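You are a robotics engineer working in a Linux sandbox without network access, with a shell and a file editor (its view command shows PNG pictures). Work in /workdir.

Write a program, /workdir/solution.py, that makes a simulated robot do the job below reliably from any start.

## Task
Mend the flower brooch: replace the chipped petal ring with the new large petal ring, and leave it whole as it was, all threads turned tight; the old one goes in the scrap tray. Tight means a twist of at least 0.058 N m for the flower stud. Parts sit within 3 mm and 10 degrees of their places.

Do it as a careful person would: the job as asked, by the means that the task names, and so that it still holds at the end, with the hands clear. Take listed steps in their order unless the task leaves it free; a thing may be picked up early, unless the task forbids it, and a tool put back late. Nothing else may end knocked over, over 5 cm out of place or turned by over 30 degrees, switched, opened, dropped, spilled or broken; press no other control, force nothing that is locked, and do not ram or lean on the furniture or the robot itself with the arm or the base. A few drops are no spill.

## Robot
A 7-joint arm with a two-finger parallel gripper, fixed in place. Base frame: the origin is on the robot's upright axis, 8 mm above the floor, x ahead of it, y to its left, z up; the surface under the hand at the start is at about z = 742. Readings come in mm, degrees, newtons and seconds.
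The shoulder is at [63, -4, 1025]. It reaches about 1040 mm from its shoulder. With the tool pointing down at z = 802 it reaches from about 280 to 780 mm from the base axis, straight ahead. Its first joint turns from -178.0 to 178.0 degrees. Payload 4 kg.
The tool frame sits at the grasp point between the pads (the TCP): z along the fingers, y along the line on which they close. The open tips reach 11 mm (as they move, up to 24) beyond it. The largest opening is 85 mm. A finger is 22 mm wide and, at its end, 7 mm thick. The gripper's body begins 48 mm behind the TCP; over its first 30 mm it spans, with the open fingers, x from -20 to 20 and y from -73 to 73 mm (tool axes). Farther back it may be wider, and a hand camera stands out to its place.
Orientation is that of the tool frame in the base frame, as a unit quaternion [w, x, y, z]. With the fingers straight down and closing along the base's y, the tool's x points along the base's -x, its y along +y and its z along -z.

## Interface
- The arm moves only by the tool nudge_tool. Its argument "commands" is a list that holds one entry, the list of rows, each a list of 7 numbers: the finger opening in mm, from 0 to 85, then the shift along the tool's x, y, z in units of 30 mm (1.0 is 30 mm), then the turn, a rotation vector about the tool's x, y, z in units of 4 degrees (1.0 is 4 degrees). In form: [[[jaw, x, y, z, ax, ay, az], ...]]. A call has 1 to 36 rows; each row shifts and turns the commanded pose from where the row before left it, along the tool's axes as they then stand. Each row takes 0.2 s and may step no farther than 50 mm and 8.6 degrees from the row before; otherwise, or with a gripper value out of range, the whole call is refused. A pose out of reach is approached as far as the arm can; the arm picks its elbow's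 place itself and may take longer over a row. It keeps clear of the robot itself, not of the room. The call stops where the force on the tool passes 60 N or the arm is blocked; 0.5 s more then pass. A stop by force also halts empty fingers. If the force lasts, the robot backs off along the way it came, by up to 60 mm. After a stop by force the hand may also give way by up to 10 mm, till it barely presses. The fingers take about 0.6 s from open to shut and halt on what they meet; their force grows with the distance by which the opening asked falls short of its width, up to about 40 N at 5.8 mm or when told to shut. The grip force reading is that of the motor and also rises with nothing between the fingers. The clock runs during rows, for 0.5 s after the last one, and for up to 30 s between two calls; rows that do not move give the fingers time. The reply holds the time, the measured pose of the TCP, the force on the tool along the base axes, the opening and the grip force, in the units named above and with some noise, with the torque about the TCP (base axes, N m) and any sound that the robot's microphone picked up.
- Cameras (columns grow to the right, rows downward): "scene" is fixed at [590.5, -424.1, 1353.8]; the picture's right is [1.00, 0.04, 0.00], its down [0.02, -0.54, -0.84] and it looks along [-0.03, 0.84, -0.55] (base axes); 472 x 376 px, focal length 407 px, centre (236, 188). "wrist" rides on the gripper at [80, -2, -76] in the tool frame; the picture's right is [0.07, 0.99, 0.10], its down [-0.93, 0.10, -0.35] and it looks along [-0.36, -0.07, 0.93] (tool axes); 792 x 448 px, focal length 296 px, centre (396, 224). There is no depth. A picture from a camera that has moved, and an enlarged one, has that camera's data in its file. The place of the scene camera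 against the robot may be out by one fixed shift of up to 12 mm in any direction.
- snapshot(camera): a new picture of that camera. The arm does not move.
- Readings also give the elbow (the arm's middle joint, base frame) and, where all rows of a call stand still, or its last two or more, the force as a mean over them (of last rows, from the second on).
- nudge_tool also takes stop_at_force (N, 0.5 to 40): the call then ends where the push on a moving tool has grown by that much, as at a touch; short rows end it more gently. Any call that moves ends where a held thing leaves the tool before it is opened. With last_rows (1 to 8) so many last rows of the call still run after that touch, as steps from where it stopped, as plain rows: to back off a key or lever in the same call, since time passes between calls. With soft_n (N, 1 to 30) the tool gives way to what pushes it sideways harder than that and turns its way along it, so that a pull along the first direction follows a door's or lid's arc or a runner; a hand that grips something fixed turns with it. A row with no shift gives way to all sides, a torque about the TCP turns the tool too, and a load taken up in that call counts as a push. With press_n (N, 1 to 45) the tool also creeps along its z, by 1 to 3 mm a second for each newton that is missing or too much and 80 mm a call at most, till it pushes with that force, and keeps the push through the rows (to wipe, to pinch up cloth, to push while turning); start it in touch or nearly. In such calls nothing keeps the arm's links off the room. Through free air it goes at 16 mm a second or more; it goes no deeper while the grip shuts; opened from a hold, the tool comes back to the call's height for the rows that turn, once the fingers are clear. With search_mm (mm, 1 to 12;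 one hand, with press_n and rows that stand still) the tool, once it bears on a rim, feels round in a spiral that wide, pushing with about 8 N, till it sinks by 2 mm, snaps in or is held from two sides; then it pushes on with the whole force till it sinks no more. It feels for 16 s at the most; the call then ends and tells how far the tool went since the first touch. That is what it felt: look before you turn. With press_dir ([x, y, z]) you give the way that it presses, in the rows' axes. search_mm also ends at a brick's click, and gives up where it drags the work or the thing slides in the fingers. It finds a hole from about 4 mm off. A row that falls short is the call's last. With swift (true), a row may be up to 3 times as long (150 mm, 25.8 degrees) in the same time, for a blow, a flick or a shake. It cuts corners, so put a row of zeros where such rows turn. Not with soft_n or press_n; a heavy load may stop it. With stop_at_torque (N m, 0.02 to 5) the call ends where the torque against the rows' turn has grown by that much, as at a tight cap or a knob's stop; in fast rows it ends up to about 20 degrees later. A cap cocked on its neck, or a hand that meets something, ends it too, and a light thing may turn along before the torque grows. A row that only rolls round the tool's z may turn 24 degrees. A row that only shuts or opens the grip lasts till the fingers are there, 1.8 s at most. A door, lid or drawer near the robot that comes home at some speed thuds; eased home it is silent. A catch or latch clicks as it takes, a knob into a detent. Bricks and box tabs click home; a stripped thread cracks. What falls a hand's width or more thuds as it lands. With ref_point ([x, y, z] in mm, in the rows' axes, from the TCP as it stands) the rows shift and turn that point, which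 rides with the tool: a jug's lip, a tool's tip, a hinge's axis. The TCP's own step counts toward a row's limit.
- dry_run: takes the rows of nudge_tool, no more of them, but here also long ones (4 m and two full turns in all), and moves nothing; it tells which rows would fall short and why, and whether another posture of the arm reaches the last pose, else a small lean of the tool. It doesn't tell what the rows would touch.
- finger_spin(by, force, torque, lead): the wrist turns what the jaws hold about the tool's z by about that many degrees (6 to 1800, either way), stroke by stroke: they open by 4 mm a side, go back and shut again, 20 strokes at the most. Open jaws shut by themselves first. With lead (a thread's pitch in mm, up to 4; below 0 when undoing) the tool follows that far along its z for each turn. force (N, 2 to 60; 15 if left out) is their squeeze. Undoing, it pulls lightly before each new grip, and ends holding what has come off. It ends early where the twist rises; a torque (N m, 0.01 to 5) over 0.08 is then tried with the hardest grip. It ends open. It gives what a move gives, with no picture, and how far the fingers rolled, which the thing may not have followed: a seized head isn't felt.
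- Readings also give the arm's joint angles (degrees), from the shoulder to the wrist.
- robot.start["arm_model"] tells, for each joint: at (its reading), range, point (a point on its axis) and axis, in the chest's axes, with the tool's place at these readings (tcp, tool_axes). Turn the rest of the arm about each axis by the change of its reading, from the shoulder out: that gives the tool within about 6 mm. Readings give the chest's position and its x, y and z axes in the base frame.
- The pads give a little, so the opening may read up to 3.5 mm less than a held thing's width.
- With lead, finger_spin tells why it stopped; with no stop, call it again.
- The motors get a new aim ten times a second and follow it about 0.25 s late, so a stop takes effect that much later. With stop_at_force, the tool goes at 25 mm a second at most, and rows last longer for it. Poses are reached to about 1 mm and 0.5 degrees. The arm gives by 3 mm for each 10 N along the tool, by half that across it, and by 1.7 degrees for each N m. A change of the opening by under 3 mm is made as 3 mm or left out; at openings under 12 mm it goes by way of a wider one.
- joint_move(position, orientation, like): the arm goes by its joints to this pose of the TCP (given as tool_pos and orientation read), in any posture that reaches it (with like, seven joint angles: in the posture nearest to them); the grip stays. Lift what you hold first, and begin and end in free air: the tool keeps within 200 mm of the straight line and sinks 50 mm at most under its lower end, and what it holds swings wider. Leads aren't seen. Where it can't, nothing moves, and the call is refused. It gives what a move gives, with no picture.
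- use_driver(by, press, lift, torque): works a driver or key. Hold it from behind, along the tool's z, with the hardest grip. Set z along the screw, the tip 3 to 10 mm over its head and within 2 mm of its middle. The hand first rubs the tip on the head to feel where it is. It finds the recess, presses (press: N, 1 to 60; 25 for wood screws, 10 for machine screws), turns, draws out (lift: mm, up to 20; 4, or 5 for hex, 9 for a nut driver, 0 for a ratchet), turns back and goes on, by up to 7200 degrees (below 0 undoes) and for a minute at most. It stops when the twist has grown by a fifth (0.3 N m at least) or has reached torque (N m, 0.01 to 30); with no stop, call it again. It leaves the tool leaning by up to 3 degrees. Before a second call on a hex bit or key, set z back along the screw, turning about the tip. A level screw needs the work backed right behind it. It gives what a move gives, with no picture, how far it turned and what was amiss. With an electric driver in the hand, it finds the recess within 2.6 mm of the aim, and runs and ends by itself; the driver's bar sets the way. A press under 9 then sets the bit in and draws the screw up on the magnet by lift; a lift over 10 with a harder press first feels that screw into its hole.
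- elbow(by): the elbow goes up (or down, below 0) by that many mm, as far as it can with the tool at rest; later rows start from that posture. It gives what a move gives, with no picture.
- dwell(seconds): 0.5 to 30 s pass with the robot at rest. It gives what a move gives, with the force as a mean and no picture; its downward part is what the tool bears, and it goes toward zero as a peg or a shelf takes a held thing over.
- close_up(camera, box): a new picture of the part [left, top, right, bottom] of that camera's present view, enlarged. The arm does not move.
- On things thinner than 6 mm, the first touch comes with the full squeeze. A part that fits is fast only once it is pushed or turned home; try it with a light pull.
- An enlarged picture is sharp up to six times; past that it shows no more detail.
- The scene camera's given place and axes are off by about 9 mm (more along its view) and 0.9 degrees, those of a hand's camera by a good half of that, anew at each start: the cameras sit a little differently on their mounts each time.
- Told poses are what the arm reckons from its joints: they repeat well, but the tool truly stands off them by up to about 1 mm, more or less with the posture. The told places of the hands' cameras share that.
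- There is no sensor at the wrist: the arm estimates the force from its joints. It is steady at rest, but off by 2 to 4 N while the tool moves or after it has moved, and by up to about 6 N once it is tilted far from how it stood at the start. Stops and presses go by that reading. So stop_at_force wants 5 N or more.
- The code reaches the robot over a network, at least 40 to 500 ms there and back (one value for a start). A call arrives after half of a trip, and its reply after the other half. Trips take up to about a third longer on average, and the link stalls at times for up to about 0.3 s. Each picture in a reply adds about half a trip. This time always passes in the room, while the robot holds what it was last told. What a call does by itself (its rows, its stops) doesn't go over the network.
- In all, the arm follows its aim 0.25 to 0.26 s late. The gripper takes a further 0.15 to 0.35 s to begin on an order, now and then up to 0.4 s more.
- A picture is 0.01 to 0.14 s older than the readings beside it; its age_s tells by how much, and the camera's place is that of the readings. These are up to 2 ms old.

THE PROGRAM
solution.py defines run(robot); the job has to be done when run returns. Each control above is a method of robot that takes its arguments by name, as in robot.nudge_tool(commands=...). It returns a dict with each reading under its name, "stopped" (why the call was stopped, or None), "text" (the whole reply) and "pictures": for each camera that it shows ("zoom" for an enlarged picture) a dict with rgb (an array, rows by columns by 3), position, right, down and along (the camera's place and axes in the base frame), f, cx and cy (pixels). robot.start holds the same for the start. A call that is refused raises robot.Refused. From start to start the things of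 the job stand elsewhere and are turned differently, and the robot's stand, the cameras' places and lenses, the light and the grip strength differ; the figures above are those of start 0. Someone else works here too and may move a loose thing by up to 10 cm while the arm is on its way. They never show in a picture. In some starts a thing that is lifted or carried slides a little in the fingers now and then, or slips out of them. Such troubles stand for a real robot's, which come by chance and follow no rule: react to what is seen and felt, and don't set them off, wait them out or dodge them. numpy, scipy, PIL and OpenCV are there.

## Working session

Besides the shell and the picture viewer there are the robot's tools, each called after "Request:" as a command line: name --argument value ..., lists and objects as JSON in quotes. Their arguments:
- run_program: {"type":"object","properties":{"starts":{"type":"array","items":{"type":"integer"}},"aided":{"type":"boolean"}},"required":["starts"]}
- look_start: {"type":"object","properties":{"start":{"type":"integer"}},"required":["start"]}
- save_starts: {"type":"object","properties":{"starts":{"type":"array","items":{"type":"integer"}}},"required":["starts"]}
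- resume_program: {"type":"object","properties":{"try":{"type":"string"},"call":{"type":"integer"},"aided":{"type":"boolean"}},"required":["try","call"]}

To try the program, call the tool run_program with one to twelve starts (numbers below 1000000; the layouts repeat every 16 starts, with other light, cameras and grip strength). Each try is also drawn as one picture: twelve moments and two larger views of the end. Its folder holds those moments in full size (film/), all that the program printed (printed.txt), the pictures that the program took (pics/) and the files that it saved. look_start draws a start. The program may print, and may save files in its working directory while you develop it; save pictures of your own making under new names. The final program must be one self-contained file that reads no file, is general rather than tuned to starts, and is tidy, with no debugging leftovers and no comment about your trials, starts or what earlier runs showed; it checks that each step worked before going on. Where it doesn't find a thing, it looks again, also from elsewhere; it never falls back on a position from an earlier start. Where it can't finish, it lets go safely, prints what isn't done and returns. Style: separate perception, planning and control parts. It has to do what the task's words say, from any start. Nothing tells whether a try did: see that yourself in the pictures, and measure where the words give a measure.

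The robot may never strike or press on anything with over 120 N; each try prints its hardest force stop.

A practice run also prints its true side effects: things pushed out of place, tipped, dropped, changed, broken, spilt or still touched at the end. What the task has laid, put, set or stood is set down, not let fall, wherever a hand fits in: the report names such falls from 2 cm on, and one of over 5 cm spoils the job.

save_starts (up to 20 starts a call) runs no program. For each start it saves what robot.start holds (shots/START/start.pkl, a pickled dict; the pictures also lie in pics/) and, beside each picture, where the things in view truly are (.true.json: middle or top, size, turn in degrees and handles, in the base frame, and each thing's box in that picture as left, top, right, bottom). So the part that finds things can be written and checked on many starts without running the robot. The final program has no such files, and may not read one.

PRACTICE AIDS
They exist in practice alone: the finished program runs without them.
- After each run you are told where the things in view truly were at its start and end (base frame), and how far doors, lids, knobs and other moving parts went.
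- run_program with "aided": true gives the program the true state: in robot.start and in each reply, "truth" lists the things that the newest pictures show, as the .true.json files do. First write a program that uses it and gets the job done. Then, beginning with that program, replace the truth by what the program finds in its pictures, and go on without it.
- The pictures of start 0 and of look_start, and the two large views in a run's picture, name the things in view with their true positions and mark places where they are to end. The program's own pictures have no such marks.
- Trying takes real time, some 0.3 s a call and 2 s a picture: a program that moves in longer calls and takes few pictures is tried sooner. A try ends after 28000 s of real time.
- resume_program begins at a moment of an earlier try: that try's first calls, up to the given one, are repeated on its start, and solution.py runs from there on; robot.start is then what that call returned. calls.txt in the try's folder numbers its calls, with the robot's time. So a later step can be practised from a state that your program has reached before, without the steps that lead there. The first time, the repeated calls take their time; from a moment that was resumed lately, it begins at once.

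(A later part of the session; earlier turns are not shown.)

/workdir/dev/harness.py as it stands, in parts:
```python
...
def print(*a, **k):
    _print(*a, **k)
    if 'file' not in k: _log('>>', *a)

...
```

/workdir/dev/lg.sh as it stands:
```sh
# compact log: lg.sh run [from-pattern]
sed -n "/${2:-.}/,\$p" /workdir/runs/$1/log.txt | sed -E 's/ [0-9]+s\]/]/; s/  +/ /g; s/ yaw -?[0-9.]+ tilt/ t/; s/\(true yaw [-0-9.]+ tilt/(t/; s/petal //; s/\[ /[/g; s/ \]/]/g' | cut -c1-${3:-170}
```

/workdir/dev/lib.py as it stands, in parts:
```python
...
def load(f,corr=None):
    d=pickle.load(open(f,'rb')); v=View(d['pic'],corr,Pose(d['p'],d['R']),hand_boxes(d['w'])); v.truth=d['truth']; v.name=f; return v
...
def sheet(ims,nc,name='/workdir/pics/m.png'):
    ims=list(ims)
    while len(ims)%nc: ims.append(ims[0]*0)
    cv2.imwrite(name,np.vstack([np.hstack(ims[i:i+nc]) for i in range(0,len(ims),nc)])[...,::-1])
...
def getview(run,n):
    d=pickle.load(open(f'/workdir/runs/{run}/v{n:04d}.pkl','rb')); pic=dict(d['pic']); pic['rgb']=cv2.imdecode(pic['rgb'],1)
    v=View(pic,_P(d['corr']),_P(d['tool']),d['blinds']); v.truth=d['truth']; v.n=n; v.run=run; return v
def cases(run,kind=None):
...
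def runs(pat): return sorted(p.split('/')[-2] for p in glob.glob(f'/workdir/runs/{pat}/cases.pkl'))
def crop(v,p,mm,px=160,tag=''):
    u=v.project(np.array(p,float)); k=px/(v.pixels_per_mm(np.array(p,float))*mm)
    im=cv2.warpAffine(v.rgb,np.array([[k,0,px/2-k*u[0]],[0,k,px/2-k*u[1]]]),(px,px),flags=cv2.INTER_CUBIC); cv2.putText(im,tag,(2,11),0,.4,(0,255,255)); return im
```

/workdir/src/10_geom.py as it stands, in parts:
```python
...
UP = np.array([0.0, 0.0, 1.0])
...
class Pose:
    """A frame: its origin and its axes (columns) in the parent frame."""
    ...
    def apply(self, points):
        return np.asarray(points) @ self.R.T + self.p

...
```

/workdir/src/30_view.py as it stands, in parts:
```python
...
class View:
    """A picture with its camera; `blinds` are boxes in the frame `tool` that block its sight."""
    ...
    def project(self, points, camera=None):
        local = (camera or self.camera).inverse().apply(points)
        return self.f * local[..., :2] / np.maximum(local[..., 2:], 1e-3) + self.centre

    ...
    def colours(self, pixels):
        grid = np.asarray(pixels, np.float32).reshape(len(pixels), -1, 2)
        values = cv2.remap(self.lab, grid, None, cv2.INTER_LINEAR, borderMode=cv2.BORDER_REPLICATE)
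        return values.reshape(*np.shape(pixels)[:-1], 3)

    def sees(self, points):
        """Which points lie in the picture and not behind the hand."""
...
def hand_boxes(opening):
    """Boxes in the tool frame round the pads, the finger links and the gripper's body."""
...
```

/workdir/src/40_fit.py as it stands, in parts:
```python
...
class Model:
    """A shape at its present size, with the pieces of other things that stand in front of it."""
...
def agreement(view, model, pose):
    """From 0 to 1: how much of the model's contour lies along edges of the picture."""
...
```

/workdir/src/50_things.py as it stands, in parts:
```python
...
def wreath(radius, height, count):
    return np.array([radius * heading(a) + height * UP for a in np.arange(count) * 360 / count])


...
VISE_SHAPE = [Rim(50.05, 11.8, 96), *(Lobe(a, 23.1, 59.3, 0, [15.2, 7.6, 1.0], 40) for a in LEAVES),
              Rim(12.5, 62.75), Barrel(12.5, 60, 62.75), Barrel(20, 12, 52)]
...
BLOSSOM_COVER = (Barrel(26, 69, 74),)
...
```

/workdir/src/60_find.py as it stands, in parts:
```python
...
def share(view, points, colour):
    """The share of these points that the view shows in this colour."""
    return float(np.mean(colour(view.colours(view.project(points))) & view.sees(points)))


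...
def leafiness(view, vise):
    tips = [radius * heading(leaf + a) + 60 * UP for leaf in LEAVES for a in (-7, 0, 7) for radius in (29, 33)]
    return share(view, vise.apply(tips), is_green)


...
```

Request:
run_program --starts '[20,25,26,27,31,34,37,38]' --aided true

```text
start 20: the program ran to its end; ended at 25 s after 16 calls; force stops 0; side effects: none; picture: runs/017_start20/film.png
truly, at the start (base frame, mm): brooch vise middle [511.0, 437.0, 795.0], turned -91.0 degrees; large petal ring middle [647.0, 244.0, 768.0], turned -29.0 degrees; small petal ring middle [511.0, 437.0, 828.0], turned -91.0 degrees; flower stud middle [511.0, 437.0, 840.0], turned -91.0 degrees; chipped petal ring middle [511.0, 437.0, 820.0], turned -91.0 degrees; brooch scrap top [331.0, 502.0, 755.0], turned -55.0 degrees; scrap tray middle [331.0, 502.0, 762.0], turned -55.0 degrees
truly, at the end (base frame, mm): brooch vise middle [511.0, 437.0, 795.0], turned -91.0 degrees; large petal ring middle [647.0, 244.0, 768.0], turned -29.0 degrees; small petal ring middle [511.0, 437.0, 828.0], turned -91.0 degrees; flower stud middle [511.0, 437.0, 840.0], turned -91.0 degrees; chipped petal ring middle [511.0, 437.0, 820.0], turned -91.0 degrees; brooch scrap top [331.0, 502.0, 755.0], turned -55.0 degrees
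truly, parts that move: label printer print button slides from 0 (shut) to 2 (open) mm: -0 at the start, -0 to -0 on the way, -0 at the end; label printer power button slides from 0 (shut) to 2 (open) mm: -0 at the start, -0 to -0 on the way, -0 at the end
Looking again: this is not the vise.
Stopped, as the brooch was not found. Not done: the brooch is as it was.

start 25: the program ran to its end; ended at 870 s after 282 calls; force stops 0; side effects: none; picture: runs/017_start25/film.png
truly, at the start (base frame, mm): brooch vise middle [488.0, 478.0, 787.0], turned -31.0 degrees; large petal ring middle [594.0, 212.0, 750.0], turned 142.0 degrees; small petal ring middle [488.0, 478.0, 819.0], turned -31.0 degrees; flower stud middle [488.0, 478.0, 830.0], turned -31.0 degrees; chipped petal ring middle [488.0, 478.0, 811.0], turned -31.0 degrees; brooch scrap top [343.0, 570.0, 748.0], turned -33.0 degrees; scrap tray middle [343.0, 570.0, 755.0], turned -33.0 degrees
truly, at the end (base frame, mm): brooch vise middle [488.0, 478.0, 787.0], turned -31.0 degrees; large petal ring middle [487.0, 478.0, 811.0], turned -166.0 degrees; small petal ring middle [487.0, 478.0, 819.0], turned -31.0 degrees; flower stud middle [488.0, 478.0, 830.0], turned -11.0 degrees; chipped petal ring middle [346.0, 572.0, 754.0], turned -67.0 degrees; brooch scrap top [343.0, 570.0, 748.0], turned -33.0 degrees; scrap tray middle [343.0, 570.0, 755.0], turned -33.0 degrees; petal holder middle [650.0, 382.0, 752.0], turned -74.0 degrees; label printer print button middle [688.0, 743.0, 832.0], slid to -0.0 (shut 0.0, open 2.0); leaflet middle [828.0, 606.0, 939.0], turned -43.0 degrees; label printer power button middle [639.0, 789.0, 832.0], slid to -0.0 (shut 0.0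, open 2.0); label printer middle [677.0, 779.0, 787.0], turned -43.0 degrees; label printer lid middle [715.0, 819.0, 842.0], turned to -0.0 degrees (shut 0.0, open 100.0)
truly, parts that move: label printer print button slides from 0 (shut) to 2 (open) mm: -0 at the start, -0 to -0 on the way, -0 at the end; label printer power button slides from 0 (shut) to 2 (open) mm: -0 at the start, -0 to -0 on the way, -0 at the end; label printer lid turns from 0 (shut) to 100 (open) degrees: -0 at the start, -0 to -0 on the way, -0 at the end; seal embosser handle turns from 0 (shut) to 18 (open) degrees: -0 at the start, -0 to -0 on the way, -0 at the end
The brooch is mended and the chipped ring is in the scrap tray.

start 26: the program ran to its end; ended at 1114 s after 340 calls; force stops 0; side effects: none; picture: runs/017_start26/film.png
truly, at the start (base frame, mm): brooch vise middle [557.0, 323.0, 797.0], turned -4.0 degrees; large petal ring middle [649.0, 152.0, 769.0], turned -137.0 degrees; small petal ring middle [557.0, 323.0, 830.0], turned -4.0 degrees; flower stud middle [557.0, 323.0, 842.0], turned -164.0 degrees; chipped petal ring middle [557.0, 323.0, 822.0], turned -4.0 degrees; brooch scrap top [387.0, 395.0, 757.0], turned -82.0 degrees; petal holder middle [624.0, 167.0, 762.0], turned -61.0 degrees; scrap tray middle [387.0, 395.0, 764.0], turned -82.0 degrees
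truly, at the end (base frame, mm): brooch vise middle [557.0, 323.0, 797.0], turned -4.0 degrees; large petal ring middle [481.0, 511.0, 759.0], turned -128.0 degrees; small petal ring middle [677.0, 292.0, 757.0], turned -23.0 degrees; flower stud middle [525.0, 447.0, 762.0], turned -2.0 degrees; chipped petal ring middle [388.0, 397.0, 763.0], turned 107.0 degrees; brooch scrap top [387.0, 395.0, 757.0], turned -82.0 degrees; scrap tray middle [387.0, 395.0, 764.0], turned -82.0 degrees; label printer power button middle [727.0, 611.0, 841.0], slid to -0.0 (shut 0.0, open 2.0); code scanner power button middle [679.0, 765.0, 1018.0], slid to -0.0 (shut 0.0, open 2.0); code scanner middle [660.0, 749.0, 884.0], turned -51.0 degrees; label printer middle [763.0, 595.0, 796.0], turned -51.0 degrees; label printer lid middle [806.0, 630.0, 851.0], turned to -0.0 degrees (shut 0.0, open 100.0); label roll middle [805.0, 629.0, 797.0], turned -141.0 degrees; seal embosser handle middle [541.0, 885.0, 833.0], turned to -0.0 degrees (shut 0.0, open 18.0); code scanner plug middle [813.0, 771.0, 873.0], turned -51.0 degrees; hang tag middle [345.0, 841.0, 754.0], turned -46.0 degrees
truly, parts that move: label printer print button slides from 0 (shut) to 2 (open) mm: -0 at the start, -0 to -0 on the way, -0 at the end; label printer power button slides from 0 (shut) to 2 (open) mm: -0 at the start, -0 to -0 on the way, -0 at the end; label printer lid turns from 0 (shut) to 100 (open) degrees: -0 at the start, -0 to -0 on the way, -0 at the end; code scanner power button slides from 0 (shut) to 2 (open) mm: -0 at the start, -0 to -0 on the way, -0 at the end; seal embosser handle turns from 0 (shut) to 18 (open) degrees: -0 at the start, -0 to -0 on the way, -0 at the end
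Trying again: the vise cannot be made out.
Trying again: the vise cannot be made out.
Trying again: the vise cannot be made out.
Trying again: the vise cannot be made out.
Trying again: the vise cannot be made out.
Trying again: the vise cannot be made out.
Trying again: the vise cannot be made out.
Trying again: the vise cannot be made out.
Trying again: the vise cannot be made out.
Trying again: the vise cannot be made out.
Trying again: the vise cannot be made out.
Trying again: the vise cannot be made out.
Stopped, as the vise cannot be made out. Not done: the new ring is not in its seat; the small ring is not in its seat; the stud is not screwed tight.

start 27: the program ran to its end; ended at 855 s after 261 calls; force stops 0; side effects: none; picture: runs/017_start27/film.png
truly, at the start (base frame, mm): brooch vise middle [552.0, 254.0, 793.0], turned 1.0 degrees; large petal ring middle [738.0, 128.0, 765.0], turned 56.0 degrees; small petal ring middle [552.0, 254.0, 827.0], turned 1.0 degrees; flower stud middle [552.0, 254.0, 840.0], turned 112.0 degrees; chipped petal ring middle [552.0, 254.0, 819.0], turned 1.0 degrees; brooch scrap top [419.0, 399.0, 753.0], turned -41.0 degrees
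truly, at the end (base frame, mm): brooch vise middle [552.0, 254.0, 793.0], turned 2.0 degrees; large petal ring middle [552.0, 254.0, 819.0], turned 92.0 degrees; small petal ring middle [552.0, 254.0, 827.0], turned 1.0 degrees; flower stud middle [552.0, 254.0, 839.0], turned 61.0 degrees; chipped petal ring middle [418.0, 400.0, 758.0], turned 117.0 degrees; brooch scrap top [419.0, 399.0, 753.0], turned -41.0 degrees; scrap tray middle [419.0, 399.0, 759.0], turned -41.0 degrees; petal holder middle [766.0, 157.0, 757.0], turned -78.0 degrees; leaflet middle [942.0, 439.0, 943.0], turned -46.0 degrees; label printer print button middle [808.0, 579.0, 836.0], slid to -0.0 (shut 0.0, open 2.0)
truly, parts that move: label printer print button slides from 0 (shut) to 2 (open) mm: -0 at the start, -0 to -0 on the way, -0 at the end; label printer power button slides from 0 (shut) to 2 (open) mm: -0 at the start, -0 to -0 on the way, -0 at the end; label printer lid turns from 0 (shut) to 100 (open) degrees: -0 at the start, -0 to -0 on the way, -0 at the end
The brooch is mended and the chipped ring is in the scrap tray.

start 31: the program ran to its end; ended at 792 s after 247 calls; force stops 0; side effects: none; picture: runs/017_start31/film.png
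truly, at the start (base frame, mm): brooch vise middle [492.0, 514.0, 796.0], turned -35.0 degrees; large petal ring middle [580.0, 375.0, 767.0], turned -68.0 degrees; small petal ring middle [492.0, 514.0, 829.0], turned -35.0 degrees; flower stud middle [492.0, 514.0, 842.0], turned -35.0 degrees; chipped petal ring middle [492.0, 514.0, 822.0], turned -35.0 degrees; brooch scrap top [334.0, 609.0, 755.0], turned -27.0 degrees
truly, at the end (base frame, mm): brooch vise middle [492.0, 514.0, 796.0], turned -35.0 degrees; large petal ring middle [492.0, 514.0, 822.0], turned -35.0 degrees; small petal ring middle [492.0, 514.0, 829.0], turned -35.0 degrees; flower stud middle [492.0, 514.0, 842.0], turned -55.0 degrees; chipped petal ring middle [334.0, 610.0, 760.0], turned 51.0 degrees; brooch scrap top [334.0, 609.0, 755.0], turned -27.0 degrees; petal holder middle [585.0, 355.0, 759.0], turned -34.0 degrees; scrap tray middle [334.0, 609.0, 762.0], turned -27.0 degrees; label printer print button middle [674.0, 813.0, 838.0], slid to -0.0 (shut 0.0, open 2.0); leaflet middle [828.0, 682.0, 945.0], turned -38.0 degrees; label printer power button middle [621.0, 855.0, 838.0], slid to -0.0 (shut 0.0, open 2.0); label printer middle [659.0, 848.0, 793.0], turned -38.0 degrees
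truly, parts that move: label printer print button slides from 0 (shut) to 2 (open) mm: -0 at the start, -0 to -0 on the way, -0 at the end; label printer power button slides from 0 (shut) to 2 (open) mm: -0 at the start, -0 to -0 on the way, -0 at the end; label printer lid turns from 0 (shut) to 100 (open) degrees: -0 at the start, -0 to -0 on the way, -0 at the end; seal embosser handle turns from 0 (shut) to 18 (open) degrees: -0 at the start, -0 to -0 on the way, -0 at the end
The brooch is mended and the chipped ring is in the scrap tray.

start 34: the program ran to its end; ended at 863 s after 312 calls; force stops 0; side effects: none; picture: runs/017_start34/film.png
truly, at the start (base frame, mm): brooch vise middle [505.0, 460.0, 797.0], turned -15.0 degrees; large petal ring middle [562.0, 294.0, 770.0], turned -41.0 degrees; small petal ring middle [505.0, 460.0, 829.0], turned -15.0 degrees; flower stud middle [505.0, 460.0, 841.0], turned 137.0 degrees; chipped petal ring middle [505.0, 460.0, 821.0], turned -15.0 degrees; brooch scrap top [235.0, 539.0, 758.0], turned -18.0 degrees; scrap tray middle [235.0, 539.0, 765.0], turned -18.0 degrees; petal holder middle [563.0, 326.0, 762.0], turned -44.0 degrees
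truly, at the end (base frame, mm): brooch vise middle [505.0, 460.0, 797.0], turned -16.0 degrees; large petal ring middle [505.0, 460.0, 821.0], turned -60.0 degrees; small petal ring middle [505.0, 460.0, 829.0], turned 75.0 degrees; flower stud middle [505.0, 460.0, 840.0], turned 50.0 degrees; chipped petal ring middle [236.0, 539.0, 763.0], turned -12.0 degrees; brooch scrap top [235.0, 539.0, 758.0], turned -18.0 degrees; petal holder middle [563.0, 326.0, 762.0], turned -44.0 degrees; leaflet middle [776.0, 604.0, 949.0], turned -41.0 degrees; label printer print button middle [642.0, 743.0, 842.0], slid to -0.0 (shut 0.0, open 2.0); scrap tray middle [235.0, 539.0, 765.0], turned -18.0 degrees; label printer middle [628.0, 778.0, 797.0], turned -40.0 degrees; label printer lid middle [664.0, 821.0, 852.0], turned to -0.0 degrees (shut 0.0, open 100.0); tape roll middle [785.0, 694.0, 1237.0], turned -41.0 degrees; label roll middle [663.0, 819.0, 797.0], turned -130.0 degrees
truly, parts that move: label printer print button slides from 0 (shut) to 2 (open) mm: -0 at the start, -0 to -0 on the way, -0 at the end; label printer power button slides from 0 (shut) to 2 (open) mm: -0 at the start, -0 to -0 on the way, -0 at the end; label printer lid turns from 0 (shut) to 100 (open) degrees: -0 at the start, -0 to -0 on the way, -0 at the end; code scanner power button slides from 0 (shut) to 2 (open) mm: -0 at the start, -0 to -0 on the way, -0 at the end
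Trying again: a part slipped from the fingers.
Trying again: a part slipped from the fingers.
The brooch is mended and the chipped ring is in the scrap tray.

start 37: the program ran to its end; ended at 796 s after 260 calls; force stops 0; side effects: none; picture: runs/017_start37/film.png
truly, at the start (base frame, mm): brooch vise middle [536.0, 334.0, 797.0], turned -7.0 degrees; large petal ring middle [721.0, 127.0, 769.0], turned -86.0 degrees; small petal ring middle [536.0, 334.0, 830.0], turned -7.0 degrees; flower stud middle [536.0, 334.0, 841.0], turned -7.0 degrees; chipped petal ring middle [536.0, 334.0, 822.0], turned -7.0 degrees; brooch scrap top [497.0, 531.0, 757.0], turned -55.0 degrees
truly, at the end (base frame, mm): brooch vise middle [535.0, 334.0, 797.0], turned -7.0 degrees; large petal ring middle [536.0, 334.0, 822.0], turned -7.0 degrees; small petal ring middle [536.0, 334.0, 830.0], turned -11.0 degrees; flower stud middle [535.0, 334.0, 841.0], turned 61.0 degrees; chipped petal ring middle [499.0, 531.0, 763.0], turned 68.0 degrees; brooch scrap top [497.0, 531.0, 757.0], turned -55.0 degrees; scrap tray middle [497.0, 531.0, 764.0], turned -55.0 degrees; petal holder middle [733.0, 157.0, 762.0], turned -53.0 degrees
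truly, parts that move: label printer power button slides from 0 (shut) to 2 (open) mm: -0 at the start, -0 to -0 on the way, -0 at the end; label printer print button slides from 0 (shut) to 2 (open) mm: -0 at the start, -0 to -0 on the way, -0 at the end; seal embosser handle turns from 0 (shut) to 18 (open) degrees: -0 at the start, -0 to -0 on the way, -0 at the end; label printer lid turns from 0 (shut) to 100 (open) degrees: -0 at the start, -0 to -0 on the way, -0 at the end
The brooch is mended and the chipped ring is in the scrap tray.

start 38: the program ran to its end; ended at 704 s after 195 calls; force stops 0; side effects: none; picture: runs/017_start38/film.png
truly, at the start (base frame, mm): brooch vise middle [574.0, 362.0, 797.0], turned -95.0 degrees; large petal ring middle [689.0, 327.0, 761.0], turned 143.0 degrees; small petal ring middle [574.0, 362.0, 829.0], turned -95.0 degrees; flower stud middle [574.0, 362.0, 841.0], turned -95.0 degrees; chipped petal ring middle [574.0, 362.0, 822.0], turned -95.0 degrees; brooch scrap top [497.0, 586.0, 759.0], turned -54.0 degrees
truly, at the end (base frame, mm): brooch vise middle [574.0, 362.0, 797.0], turned -95.0 degrees; large petal ring middle [689.0, 327.0, 761.0], turned 143.0 degrees; small petal ring middle [574.0, 362.0, 829.0], turned -95.0 degrees; flower stud middle [574.0, 362.0, 841.0], turned -95.0 degrees; chipped petal ring middle [574.0, 362.0, 822.0], turned -95.0 degrees; brooch scrap top [497.0, 586.0, 759.0], turned -54.0 degrees; petal holder middle [787.0, 291.0, 763.0], turned -21.0 degrees; scrap tray middle [497.0, 586.0, 766.0], turned -54.0 degrees
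truly, parts that move: label printer power button slides from 0 (shut) to 2 (open) mm: -0 at the start, -0 to -0 on the way, -0 at the end; label printer print button slides from 0 (shut) to 2 (open) mm: -0 at the start, -0 to -0 on the way, -0 at the end
Trying again: the vise cannot be made out.
Trying again: the vise cannot be made out.
Trying again: the vise cannot be made out.
Trying again: the vise cannot be made out.
Trying again: the vise cannot be made out.
Trying again: the vise cannot be made out.
Trying again: the vise cannot be made out.
Trying again: the vise cannot be made out.
Trying again: the vise cannot be made out.
Trying again: the vise cannot be made out.
Trying again: the vise cannot be made out.
Trying again: the vise cannot be made out.
Stopped, as the vise cannot be made out. Not done: the chipped ring is not in the scrap tray; the new ring is not in its seat.
```

```bash
cd /workdir && cat src/30_view.py src/40_fit.py; ls runs/017_start20/pics | head -30; sh dev/lg.sh 017_start26 . 130 | grep -m6 ' vise'; sh dev/lg.sh 017_start38 . 130 | grep -m6 ' vise'; ls shots | wc -l
```

```text
# --------------------------------------------------------------------------- perception: pictures

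class View:
    """A picture with its camera; `blinds` are boxes in the frame `tool` that block its sight."""

    def __init__(self, picture, correction=None, tool=None, blinds=()):
        self.rgb = np.ascontiguousarray(picture["rgb"], np.uint8)
        self.f = picture["f"]
        self.centre = np.array([picture["cx"], picture["cy"]]) - 0.5
        axes = np.array([picture[k] for k in ("right", "down", "along")], float).T
        self.told = Pose(np.array(picture["position"], float), Rotation.from_matrix(axes).as_matrix())
        self.camera = self.told @ correction if correction else self.told
        self.tool, self.blinds = tool, blinds
        lab = cv2.cvtColor(self.rgb.astype(np.float32) / 255, cv2.COLOR_RGB2Lab)
        self.lab = cv2.GaussianBlur(lab, (0, 0), 0.9)

    def project(self, points, camera=None):
        local = (camera or self.camera).inverse().apply(points)
        return self.f * local[..., :2] / np.maximum(local[..., 2:], 1e-3) + self.centre

    def on_level(self, pixel, z):
        ray = self.camera.R @ np.append((np.asarray(pixel) - self.centre) / self.f, 1)
        return self.camera.p + ray * (z - self.camera.p[2]) / ray[2]

    def pixels_per_mm(self, point):
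        return self.f / max(self.camera.inverse().apply(point)[2], 1.0)

    def colours(self, pixels):
        grid = np.asarray(pixels, np.float32).reshape(len(pixels), -1, 2)
        values = cv2.remap(self.lab, grid, None, cv2.INTER_LINEAR, borderMode=cv2.BORDER_REPLICATE)
        return values.reshape(*np.shape(pixels)[:-1], 3)

    def sees(self, points):
        """Which points lie in the picture and not behind the hand."""
        pixels = self.project(points)
        seen = np.all((pixels > 2) & (pixels < np.array(self.rgb.shape[1::-1]) - 3), axis=-1)
        if self.tool is not None:
            to_tool = self.tool.inverse()
            eye = to_tool.apply(self.camera.p)
            rays = to_tool.apply(points) - eye + 1e-9
            for low, high in self.blinds:
                a, b = (low - eye) / rays, (high - eye) / rays
                enter, leave = np.minimum(a, b).max(-1), np.maximum(a, b).min(-1)
                seen &= (enter > leave) | (enter > 1) | (leave < 0)
        return seen


def tip_reach(opening):
    """How far the finger tips stand beyond the TCP."""
    return math.sqrt(57.5 ** 2 - (opening / 2 - 5.5) ** 2) - 33.0


def hand_boxes(opening):
    """Boxes in the tool frame round the pads, the finger links and the gripper's body."""
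    half, tip = opening / 2, tip_reach(opening)
    boxes = [([-38, -45, -150], [38, 45, -48])]
    for near, far, width, front in ((half - 0.3, half + 8, 11.7, tip + 0.7), (half + 3, half + 20, 14, tip - 13),
                                    (half + 3, 75, 20, tip - 36)):
        boxes += [([-width, near, -60], [width, far, front]), ([-width, -far, -60], [width, -near, front])]
    return np.array(boxes, float)


class Map:
    """A view laid flat on a level plane: a square round `middle`, `step` mm to a cell."""

    def __init__(self, view, middle, radius, step):
        self.step, half = step, int(radius / step)
        x, y = np.meshgrid(*[np.arange(-half, half + 1) * step] * 2)
        self.points = middle + np.stack([x, y, 0 * x], -1)
        self.seen = view.sees(self.points)
        smooth = cv2.GaussianBlur(view.lab, (0, 0), min(0.4 * step * view.pixels_per_mm(middle), 5))
        self.lab = cv2.remap(smooth, view.project(self.points).astype(np.float32), None, cv2.INTER_LINEAR,
                             borderMode=cv2.BORDER_REPLICATE)


def gradients(lab):
    return (cv2.Sobel(lab, cv2.CV_32F, *order, scale=1 / 8) for order in ((1, 0), (0, 1)))


def edge_field(lab, seen, spread):
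    """Edge directions as doubled angles (cos, sin); their length is near 1 at every clear edge."""
    gx, gy = gradients(lab)
    cos, sin, power = (cv2.GaussianBlur(a.sum(2), (0, 0), spread)
                       for a in (gx * gx - gy * gy, 2 * gx * gy, gx * gx + gy * gy))
    floor = 4 * np.median(power[seen]) + 0.1 if seen.any() else 1.0
    return (np.stack([cos, sin], -1) * (seen / (power + floor))[..., None]).astype(np.float32)


def doubled_normals(tangents):
    x, y = unit(tangents).T
    return np.stack([y * y - x * x, -2 * x * y], -1)


@dataclass
class Model:
    """A shape at its present size, with the pieces of other things that stand in front of it."""
    shape: list
    size: float = 1.0
    cover: tuple = ()

    def contour(self, view, pose):
        """The visible contour in the model's own frame."""
        points, tangents = outline(self.shape, pose.inverse().apply(view.camera.p) / self.size, self.cover)
        seen = view.sees(pose.apply(points * self.size))
        return points[seen] * self.size, tangents[seen]


def peaks(scores, count, spacing):
    """The highest values of an array that lie `spacing` cells apart, with their cells."""
    scores = scores.astype(np.float32)
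    for _ in range(count):
        row, column = np.unravel_index(scores.argmax(), scores.shape)
        yield float(scores[row, column]), (row, column)
        cv2.circle(scores, (int(column), int(row)), int(spacing), float(scores.min()), -1)


def best_first(hits):
    return sorted(hits, key=lambda hit: -hit[0])


def search(view, model, poses, radius, step=0.6, count=1):
    """Slides poses that lie over one another sideways by up to `radius`; gives the best (score, pose)."""
    found, maps, eye = [], {}, view.camera.p
    for pose in poses:
        points, tangents = outline(model.shape, pose.inverse().apply(eye) / model.size, model.cover)
        points = pose.apply(points * model.size)
        z = 3 * round(points[:, 2].mean() / 3)
        flat, ahead = (eye + (p - eye) * (z - eye[2]) / (p - eye)[:, 2:]
                       for p in (points, points + tangents @ pose.R.T))
        cells = np.round((flat - pose.p)[:, :2] / step).astype(int)
        half = np.abs(cells).max()
        if z not in maps:
            plane = Map(view, at_height(pose.p, z), radius + half * step, step)
            maps[z] = plane, edge_field(plane.lab, plane.seen, 1.0), level_distance(plane.points, pose.p) < radius
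        plane, edges, allowed = maps[z]
        kernel = np.zeros((2 * half + 1, 2 * half + 1, 2), np.float32)
        np.add.at(kernel, (cells[:, 1] + half, cells[:, 0] + half), doubled_normals((ahead - flat)[:, :2]))
        scores = sum(cv2.filter2D(edges[..., k], -1, kernel[..., k], borderType=cv2.BORDER_CONSTANT) for k in (0, 1))
        found += [(score, Pose(at_height(plane.points[cell], pose.p[2]), pose.R))
                  for score, cell in peaks(scores * allowed / len(cells), count, 15 / step)]
    best = []
    for score, pose in best_first(found):
        if len(best) < count and all(level_distance(pose.p, other.p) > 15 for _, other in best):
            best.append((score, pose))
    return best


def nearest_edges(view, points, tangents, reach):
    """Looks across the contour for edges: their pixels, normals (mm per pixel) and weights."""
    pixels = view.project(points)
    along = unit(view.project(points + 0.1 * tangents) - pixels)
    across = along[:, ::-1] * [1, -1]
    density = view.pixels_per_mm(points.mean(0))
    span = max(3, round(reach * density))
    steps = np.arange(-span - 2, span + 3)
    lines = pixels[:, None] + steps[:, None] * across[:, None]
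    profiles = np.mean([view.colours(lines + s * density * along[:, None]) for s in (-0.3, 0, 0.3)], axis=0)
    slope = np.linalg.norm(profiles[:, 2:] - profiles[:, :-2], axis=2) / 2
    before, middle, after = slope[:, :-2], slope[:, 1:-1], slope[:, 2:]
    merit = middle * (middle >= np.maximum(before, after)) * np.exp(-(steps[2:-2] / span) ** 2)
    pick = np.arange(len(points)), merit.argmax(1)
    shift = 0.5 * (before - after)[pick] / np.minimum((before + after - 2 * middle)[pick], -1e-6)
    offsets = steps[2:-2][pick[1]] + np.clip(shift, -0.5, 0.5)
    return pixels + offsets[:, None] * across, across / density, merit[pick] ** 2 / (merit[pick] ** 2 + 3)


def adjust(sightings, place, spreads, reaches, start=None):
    """Finds the numbers that lay models on the edges in their views.

    `sightings` holds (view, model) pairs; place(numbers, i) gives the camera, the pose and the
    change of size for sighting i; `spreads` tells how far from 0 each number may lie.
    """
    numbers = np.zeros(len(spreads)) if start is None else np.array(start, float)
    for reach in reaches:
        normal = np.diag(1 / np.square(spreads))
        pull = normal @ numbers
        for i, (view, model) in enumerate(sightings):
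            view.camera, pose, size = place(numbers, i)
            points, tangents = model.contour(view, pose)
            if len(points) < 8:
                continue
            edges, across, weights = nearest_edges(view, pose.apply(points * size), tangents @ pose.R.T, reach)

            def misfit(trial):
                camera, pose, size = place(trial, i)
                return np.sum((view.project(pose.apply(points * size), camera) - edges) * across, 1)

            errors = misfit(numbers)
            slopes = np.array([(misfit(numbers + d) - errors) / 0.01 for d in 0.01 * np.eye(len(numbers))])
            weighted = slopes * weights / (1 + (errors / (0.3 * reach)) ** 2) / 0.25 ** 2
            normal, pull = normal + weighted @ slopes.T, pull + weighted @ errors
        numbers = numbers - np.linalg.solve(normal, pull)
    return numbers


def fit(views, model, pose, spreads, grain=0.6):
    """The pose near the given one at which the model fits all views."""
    numbers = adjust([(view, model) for view in views], lambda n, i: (views[i].camera, pose.nudged(n), 1.0),
                     spreads, grain * np.array([3, 3, 2.5, 2.5, 1.7, 1.7, 1.2, 1.2]))
    return pose.nudged(numbers)


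@functools.lru_cache(8)
def picture_edges(view, spread):
    return edge_field(view.lab, np.ones(view.lab.shape[:2], bool), spread)


def agreement(view, model, pose):
    """From 0 to 1: how much of the model's contour lies along edges of the picture."""
    points, tangents = model.contour(view, pose)
    if len(points) < 20:
        return 0.0
    pixels = view.project(pose.apply(points))
    edges = picture_edges(view, max(0.7, round(0.6 * view.pixels_per_mm(pose.p)) / 4))
    columns, rows = np.round(pixels).astype(int).T
    wanted = doubled_normals(view.project(pose.apply(points + 0.1 * tangents)) - pixels)
    return float(np.mean(np.sum(edges[rows, columns] * wanted, 1)))


def coverage(view, model, pose):
    """From 0 to 1: how much of the detail within a convex model's silhouette lies along its contour."""
    pixels = np.round(view.project(pose.apply(model.contour(view, pose)[0]))).astype(np.int32)
    left, top, width, height = cv2.boundingRect(pixels)
    inside, along = np.zeros((2, height, width), np.uint8)
    cv2.fillConvexPoly(inside, cv2.convexHull(pixels) - np.int32([left, top]), 1)
    for x, y in pixels.tolist():
        cv2.circle(along, (x - left, y - top), round(0.6 * view.pixels_per_mm(pose.p)), 1, -1)
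    gx, gy = gradients(view.lab[top:top + height, left:left + width])
    detail = np.sum(gx * gx + gy * gy, -1) * inside
    return float(np.sum(detail * along) / (np.sum(detail) + 1e-6))


000_scene.json
000_scene.png
000_wrist.json
000_wrist.png
002_wrist.json
002_wrist.png
004_scene.json
004_scene.png
007_wrist.json
007_wrist.png
009_wrist.json
009_wrist.png
011_wrist.json
011_wrist.png
014_wrist.json
014_wrist.png
017_wrist.json
017_wrist.png
019_wrist.json
019_wrist.png
[29] vise 29 None TRUE [557.0, 323.0, 797.0] t 0
[33] vise 33 None TRUE [557.0, 323.0, 797.0] t 0
[37] vise 37 None TRUE [557.0, 323.0, 797.0] t 0
[39] >> Trying again: the vise cannot be made out.
[42] vise 42 None TRUE [557.0, 323.0, 797.0] t 0
[46] vise 46 None TRUE [557.0, 323.0, 797.0] t 0
[29] vise 29 None TRUE [574.0, 362.0, 797.0] t 0
[33] vise 33 None TRUE [574.0, 362.0, 797.0] t 0
[37] vise 37 None TRUE [574.0, 362.0, 797.0] t 0
[39] >> Trying again: the vise cannot be made out.
[42] vise 42 None TRUE [574.0, 362.0, 797.0] t 0
[46] vise 46 None TRUE [574.0, 362.0, 797.0] t 0
16
```

```bash
cd /workdir && cat > /tmp/a.py <<'E'
exec(open('/workdir/dev/lib.py').read())
rd=lambda f: cv2.imread(f)[...,::-1]
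ims=[rd('runs/017_start20/pics/004_scene.png'),rd('runs/017_start20/pics/007_wrist.png'),rd('runs/017_start20/pics/009_wrist.png'),getview('017_start26',29).rgb,getview('017_start38',29).rgb,getview('017_start38',31).rgb]
sheet([cv2.resize(i,(400,280),interpolation=cv2.INTER_AREA) for i in ims],3)
for run in runs('017*')+runs('016*')+runs('010*'):
    out=[]
    for c in list(cases(run,'vise'))[:30:5]:
        v=getview(run,c['views'][0]); b=c['bench']; p=c['result'] or b.vise
        lab=v.colours(v.project(p.apply(wreath(42,12,24))))
        out.append((round(agreement(v,Model(VISE_SHAPE,b.size,BLOSSOM_COVER),p),2),round(share(v,p.apply(wreath(42,12,24)),is_blue),2),round(leafiness(v,p),1)))
    print(run,np.median(lab,0),np.array(out).min(0))
E
python3 /tmp/a.py
```

```text
017_start25 [ 54.02  -5.59 -12.  ] [0.87 0.71 1.  ]
017_start26 [ 73.96 -13.23 -11.99] [0.91 0.25 0.8 ]
017_start27 [ 58.67  -3.01 -10.56] [0.91 0.67 1.  ]
017_start31 [ 55.71   1.62 -21.87] [0.9  0.67 0.8 ]
017_start34 [ 57.59  -6.04 -18.45] [0.89 0.71 0.9 ]
017_start37 [ 60.94  -2.11 -14.12] [0.88 0.62 1.  ]
017_start38 [61.95 -4.19 -9.69] [0.9 0.  0.9]
016_start12 [ 46.21  -7.14 -12.83] [0.91 0.62 0.9 ]
016_start13 [ 60.38  -4.07 -21.76] [0.89 0.62 0.9 ]
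016_start14 [ 54.25  -4.44 -10.68] [0.98 0.58 0.9 ]
016_start15 [ 69.04  -2.35 -22.88] [0.91 0.54 0.9 ]
016_start16 [ 51.8   -3.73 -14.61] [0.9  0.67 1.  ]
016_start17 [56.84 -9.83 -9.1 ] [0.94 0.5  0.9 ]
010_start0 [ 68.37 -10.69 -19.4 ] [0.89 0.71 1.  ]
010_start1 [ 69.46  -2.51 -23.26] [0.89 0.62 0.8 ]
010_start2 [ 63.38 -10.1  -19.07] [0.9  0.75 1.  ]
010_start3 [ 75.12 -14.51 -15.55] [0.91 0.67 0.9 ]
010_start5 [ 67.28  -6.03 -19.35] [0.91 0.71 1.  ]
010_start6 [ 65.12  -8.68 -11.4 ] [0.94 0.67 0.9 ]
010_start7 [54.9  -5.82 -9.48] [0.93 0.5  0.8 ]
010_start8 [ 79.41  -8.01 -14.26] [0.92 0.54 1.  ]
```

View /workdir/pics/m.png

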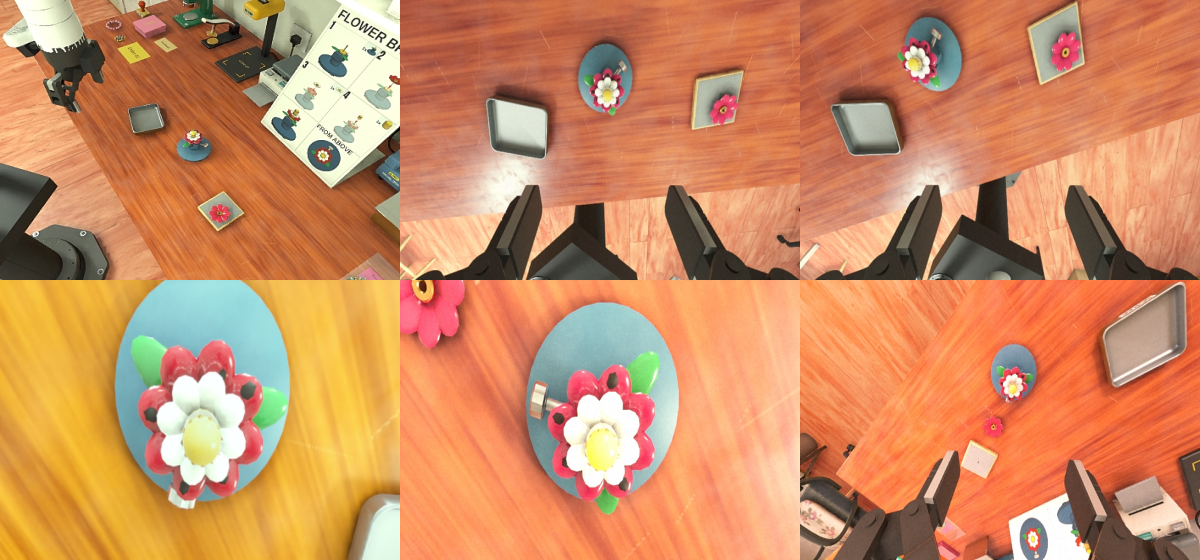

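Request:
save_starts --starts '[20,26,38,100,101,102,103,104,105,106,107,108,109,110,111,112,113,114,115,116]'

```text
shots/20: start.pkl, pics/000_scene.true.json, pics/000_wrist.true.json
shots/26: start.pkl, pics/000_scene.true.json, pics/000_wrist.true.json
shots/38: start.pkl, pics/000_scene.true.json, pics/000_wrist.true.json
shots/100: start.pkl, pics/000_scene.true.json, pics/000_wrist.true.json
shots/101: start.pkl, pics/000_scene.true.json, pics/000_wrist.true.json
shots/102: start.pkl, pics/000_scene.true.json, pics/000_wrist.true.json
shots/103: start.pkl, pics/000_scene.true.json, pics/000_wrist.true.json
shots/104: start.pkl, pics/000_scene.true.json, pics/000_wrist.true.json
shots/105: start.pkl, pics/000_scene.true.json, pics/000_wrist.true.json
shots/106: start.pkl, pics/000_scene.true.json, pics/000_wrist.true.json
shots/107: start.pkl, pics/000_scene.true.json, pics/000_wrist.true.json
shots/108: start.pkl, pics/000_scene.true.json, pics/000_wrist.true.json
shots/109: start.pkl, pics/000_scene.true.json, pics/000_wrist.true.json
shots/110: start.pkl, pics/000_scene.true.json, pics/000_wrist.true.json
shots/111: start.pkl, pics/000_scene.true.json, pics/000_wrist.true.json
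shots/112: start.pkl, pics/000_scene.true.json, pics/000_wrist.true.json
shots/113: start.pkl, pics/000_scene.true.json, pics/000_wrist.true.json
shots/114: start.pkl, pics/000_scene.true.json, pics/000_wrist.true.json
shots/115: start.pkl, pics/000_scene.true.json, pics/000_wrist.true.json
shots/116: start.pkl, pics/000_scene.true.json, pics/000_wrist.true.json
```

Request:
save_starts --starts '[117,118,119,120,121,122,123,124,125,126,127,128,129,130,131,132,133,134,135,136]'

```text
shots/117: start.pkl, pics/000_scene.true.json, pics/000_wrist.true.json
shots/118: start.pkl, pics/000_scene.true.json, pics/000_wrist.true.json
shots/119: start.pkl, pics/000_scene.true.json, pics/000_wrist.true.json
shots/120: start.pkl, pics/000_scene.true.json, pics/000_wrist.true.json
shots/121: start.pkl, pics/000_scene.true.json, pics/000_wrist.true.json
shots/122: start.pkl, pics/000_scene.true.json, pics/000_wrist.true.json
shots/123: start.pkl, pics/000_scene.true.json, pics/000_wrist.true.json
shots/124: start.pkl, pics/000_scene.true.json, pics/000_wrist.true.json
shots/125: start.pkl, pics/000_scene.true.json, pics/000_wrist.true.json
shots/126: start.pkl, pics/000_scene.true.json, pics/000_wrist.true.json
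shots/127: start.pkl, pics/000_scene.true.json, pics/000_wrist.true.json
shots/128: start.pkl, pics/000_scene.true.json, pics/000_wrist.true.json
shots/129: start.pkl, pics/000_scene.true.json, pics/000_wrist.true.json
shots/130: start.pkl, pics/000_scene.true.json, pics/000_wrist.true.json
shots/131: start.pkl, pics/000_scene.true.json, pics/000_wrist.true.json
shots/132: start.pkl, pics/000_scene.true.json, pics/000_wrist.true.json
shots/133: start.pkl, pics/000_scene.true.json, pics/000_wrist.true.json
shots/134: start.pkl, pics/000_scene.true.json, pics/000_wrist.true.json
shots/135: start.pkl, pics/000_scene.true.json, pics/000_wrist.true.json
shots/136: start.pkl, pics/000_scene.true.json, pics/000_wrist.true.json
```

Request:
save_starts --starts '[137,138,139,140,141,142,143,144,145,146,147,148,149,150,151,152,153,154,155,156]'

```text
shots/137: start.pkl, pics/000_scene.true.json, pics/000_wrist.true.json
shots/138: start.pkl, pics/000_scene.true.json, pics/000_wrist.true.json
shots/139: start.pkl, pics/000_scene.true.json, pics/000_wrist.true.json
shots/140: start.pkl, pics/000_scene.true.json, pics/000_wrist.true.json
shots/141: start.pkl, pics/000_scene.true.json, pics/000_wrist.true.json
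shots/142: start.pkl, pics/000_scene.true.json, pics/000_wrist.true.json
shots/143: start.pkl, pics/000_scene.true.json, pics/000_wrist.true.json
shots/144: start.pkl, pics/000_scene.true.json, pics/000_wrist.true.json
shots/145: start.pkl, pics/000_scene.true.json, pics/000_wrist.true.json
shots/146: start.pkl, pics/000_scene.true.json, pics/000_wrist.true.json
shots/147: start.pkl, pics/000_scene.true.json, pics/000_wrist.true.json
shots/148: start.pkl, pics/000_scene.true.json, pics/000_wrist.true.json
shots/149: start.pkl, pics/000_scene.true.json, pics/000_wrist.true.json
shots/150: start.pkl, pics/000_scene.true.json, pics/000_wrist.true.json
shots/151: start.pkl, pics/000_scene.true.json, pics/000_wrist.true.json
shots/152: start.pkl, pics/000_scene.true.json, pics/000_wrist.true.json
shots/153: start.pkl, pics/000_scene.true.json, pics/000_wrist.true.json
shots/154: start.pkl, pics/000_scene.true.json, pics/000_wrist.true.json
shots/155: start.pkl, pics/000_scene.true.json, pics/000_wrist.true.json
shots/156: start.pkl, pics/000_scene.true.json, pics/000_wrist.true.json
```

Request:
save_starts --starts '[157,158,159,160,161,162,163,164,165,166,167,168,169,170,171,172,173,174,175,176]'

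```text
shots/157: start.pkl, pics/000_scene.true.json, pics/000_wrist.true.json
shots/158: start.pkl, pics/000_scene.true.json, pics/000_wrist.true.json
shots/159: start.pkl, pics/000_scene.true.json, pics/000_wrist.true.json
shots/160: start.pkl, pics/000_scene.true.json, pics/000_wrist.true.json
shots/161: start.pkl, pics/000_scene.true.json, pics/000_wrist.true.json
shots/162: start.pkl, pics/000_scene.true.json, pics/000_wrist.true.json
shots/163: start.pkl, pics/000_scene.true.json, pics/000_wrist.true.json
shots/164: start.pkl, pics/000_scene.true.json, pics/000_wrist.true.json
shots/165: start.pkl, pics/000_scene.true.json, pics/000_wrist.true.json
shots/166: start.pkl, pics/000_scene.true.json, pics/000_wrist.true.json
shots/167: start.pkl, pics/000_scene.true.json, pics/000_wrist.true.json
shots/168: start.pkl, pics/000_scene.true.json, pics/000_wrist.true.json
shots/169: start.pkl, pics/000_scene.true.json, pics/000_wrist.true.json
shots/170: start.pkl, pics/000_scene.true.json, pics/000_wrist.true.json
shots/171: start.pkl, pics/000_scene.true.json, pics/000_wrist.true.json
shots/172: start.pkl, pics/000_scene.true.json, pics/000_wrist.true.json
shots/173: start.pkl, pics/000_scene.true.json, pics/000_wrist.true.json
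shots/174: start.pkl, pics/000_scene.true.json, pics/000_wrist.true.json
shots/175: start.pkl, pics/000_scene.true.json, pics/000_wrist.true.json
shots/176: start.pkl, pics/000_scene.true.json, pics/000_wrist.true.json
```

```bash
cd /workdir && head -c 900 shots/100/pics/000_wrist.true.json; echo; cat > dev/t15.py <<'E'
exec(open('/workdir/dev/lib.py').read())
def shots():
    for d in sorted(glob.glob('/workdir/shots/*'),key=lambda s:int(s.split('/')[-1])):
        s=pickle.load(open(d+'/start.pkl','rb')); T={}
        for cam in('scene','wrist'):
            j=json.load(open(f'{d}/pics/000_{cam}.true.json'))
            for x in (j if isinstance(j,list) else j['things']): T[x['name']]=x
        w,x,y,z=s['orientation']; tool=Pose(np.array(s['tool_pos']),Rotation.from_quat([x,y,z,w]).as_matrix())
        yield int(d.split('/')[-1]),View(s['pictures']['scene']),View(s['pictures']['wrist'],None,tool,hand_boxes(85)),T
if __name__=='__main__':
    ims=[]
    for n,sc,wr,T in shots():
        c=np.array(T['brooch vise']['centre'])
        if wr.sees(c[None])[0]: ims.append(crop(wr,c-10*UP,140,120,str(n)))
    print(len(ims)); sheet(ims,11)
E
python3 dev/t15.py
```

```text
{"time_s": 0.0, "things": [{"name": "brooch vise", "centre": [511.0, 437.0, 795.0], "size": [100.0, 100.0, 87.0], "yaw": -91.0, "tilt": 0, "foot_top_z": [752.0, 839.0], "box": [473, 281, 557, 356]}, {"name": "large petal ring", "centre": [647.0, 244.0, 768.0], "size": [54.0, 54.0, 11.0], "yaw": -29.0, "tilt": 6, "foot_top_z": [759.0, 777.0], "box": [355, 380, 389, 407]}, {"name": "small petal ring", "centre": [511.0, 437.0, 828.0], "size": [37.0, 37.0, 8.0], "yaw": -91.0, "tilt": 0, "foot_top_z": [824.0, 832.0]}, {"name": "flower stud", "centre": [511.0, 437.0, 840.0], "size": [14.0, 14.0, 16.0], "yaw":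 -91.0, "tilt": 0, "foot_top_z": [832.0, 848.0]}, {"name": "chipped petal ring", "centre": [511.0, 437.0, 820.0], "size": [54.0, 54.0, 11.0], "yaw": -91.0, "tilt": 0, "foot_top_z": [815.0, 826.0], "box": [506, 336, 550, 361]}, {"name": "brooch scrap", "top": [331.0, 502.0, 755.0], "size": 
81
```

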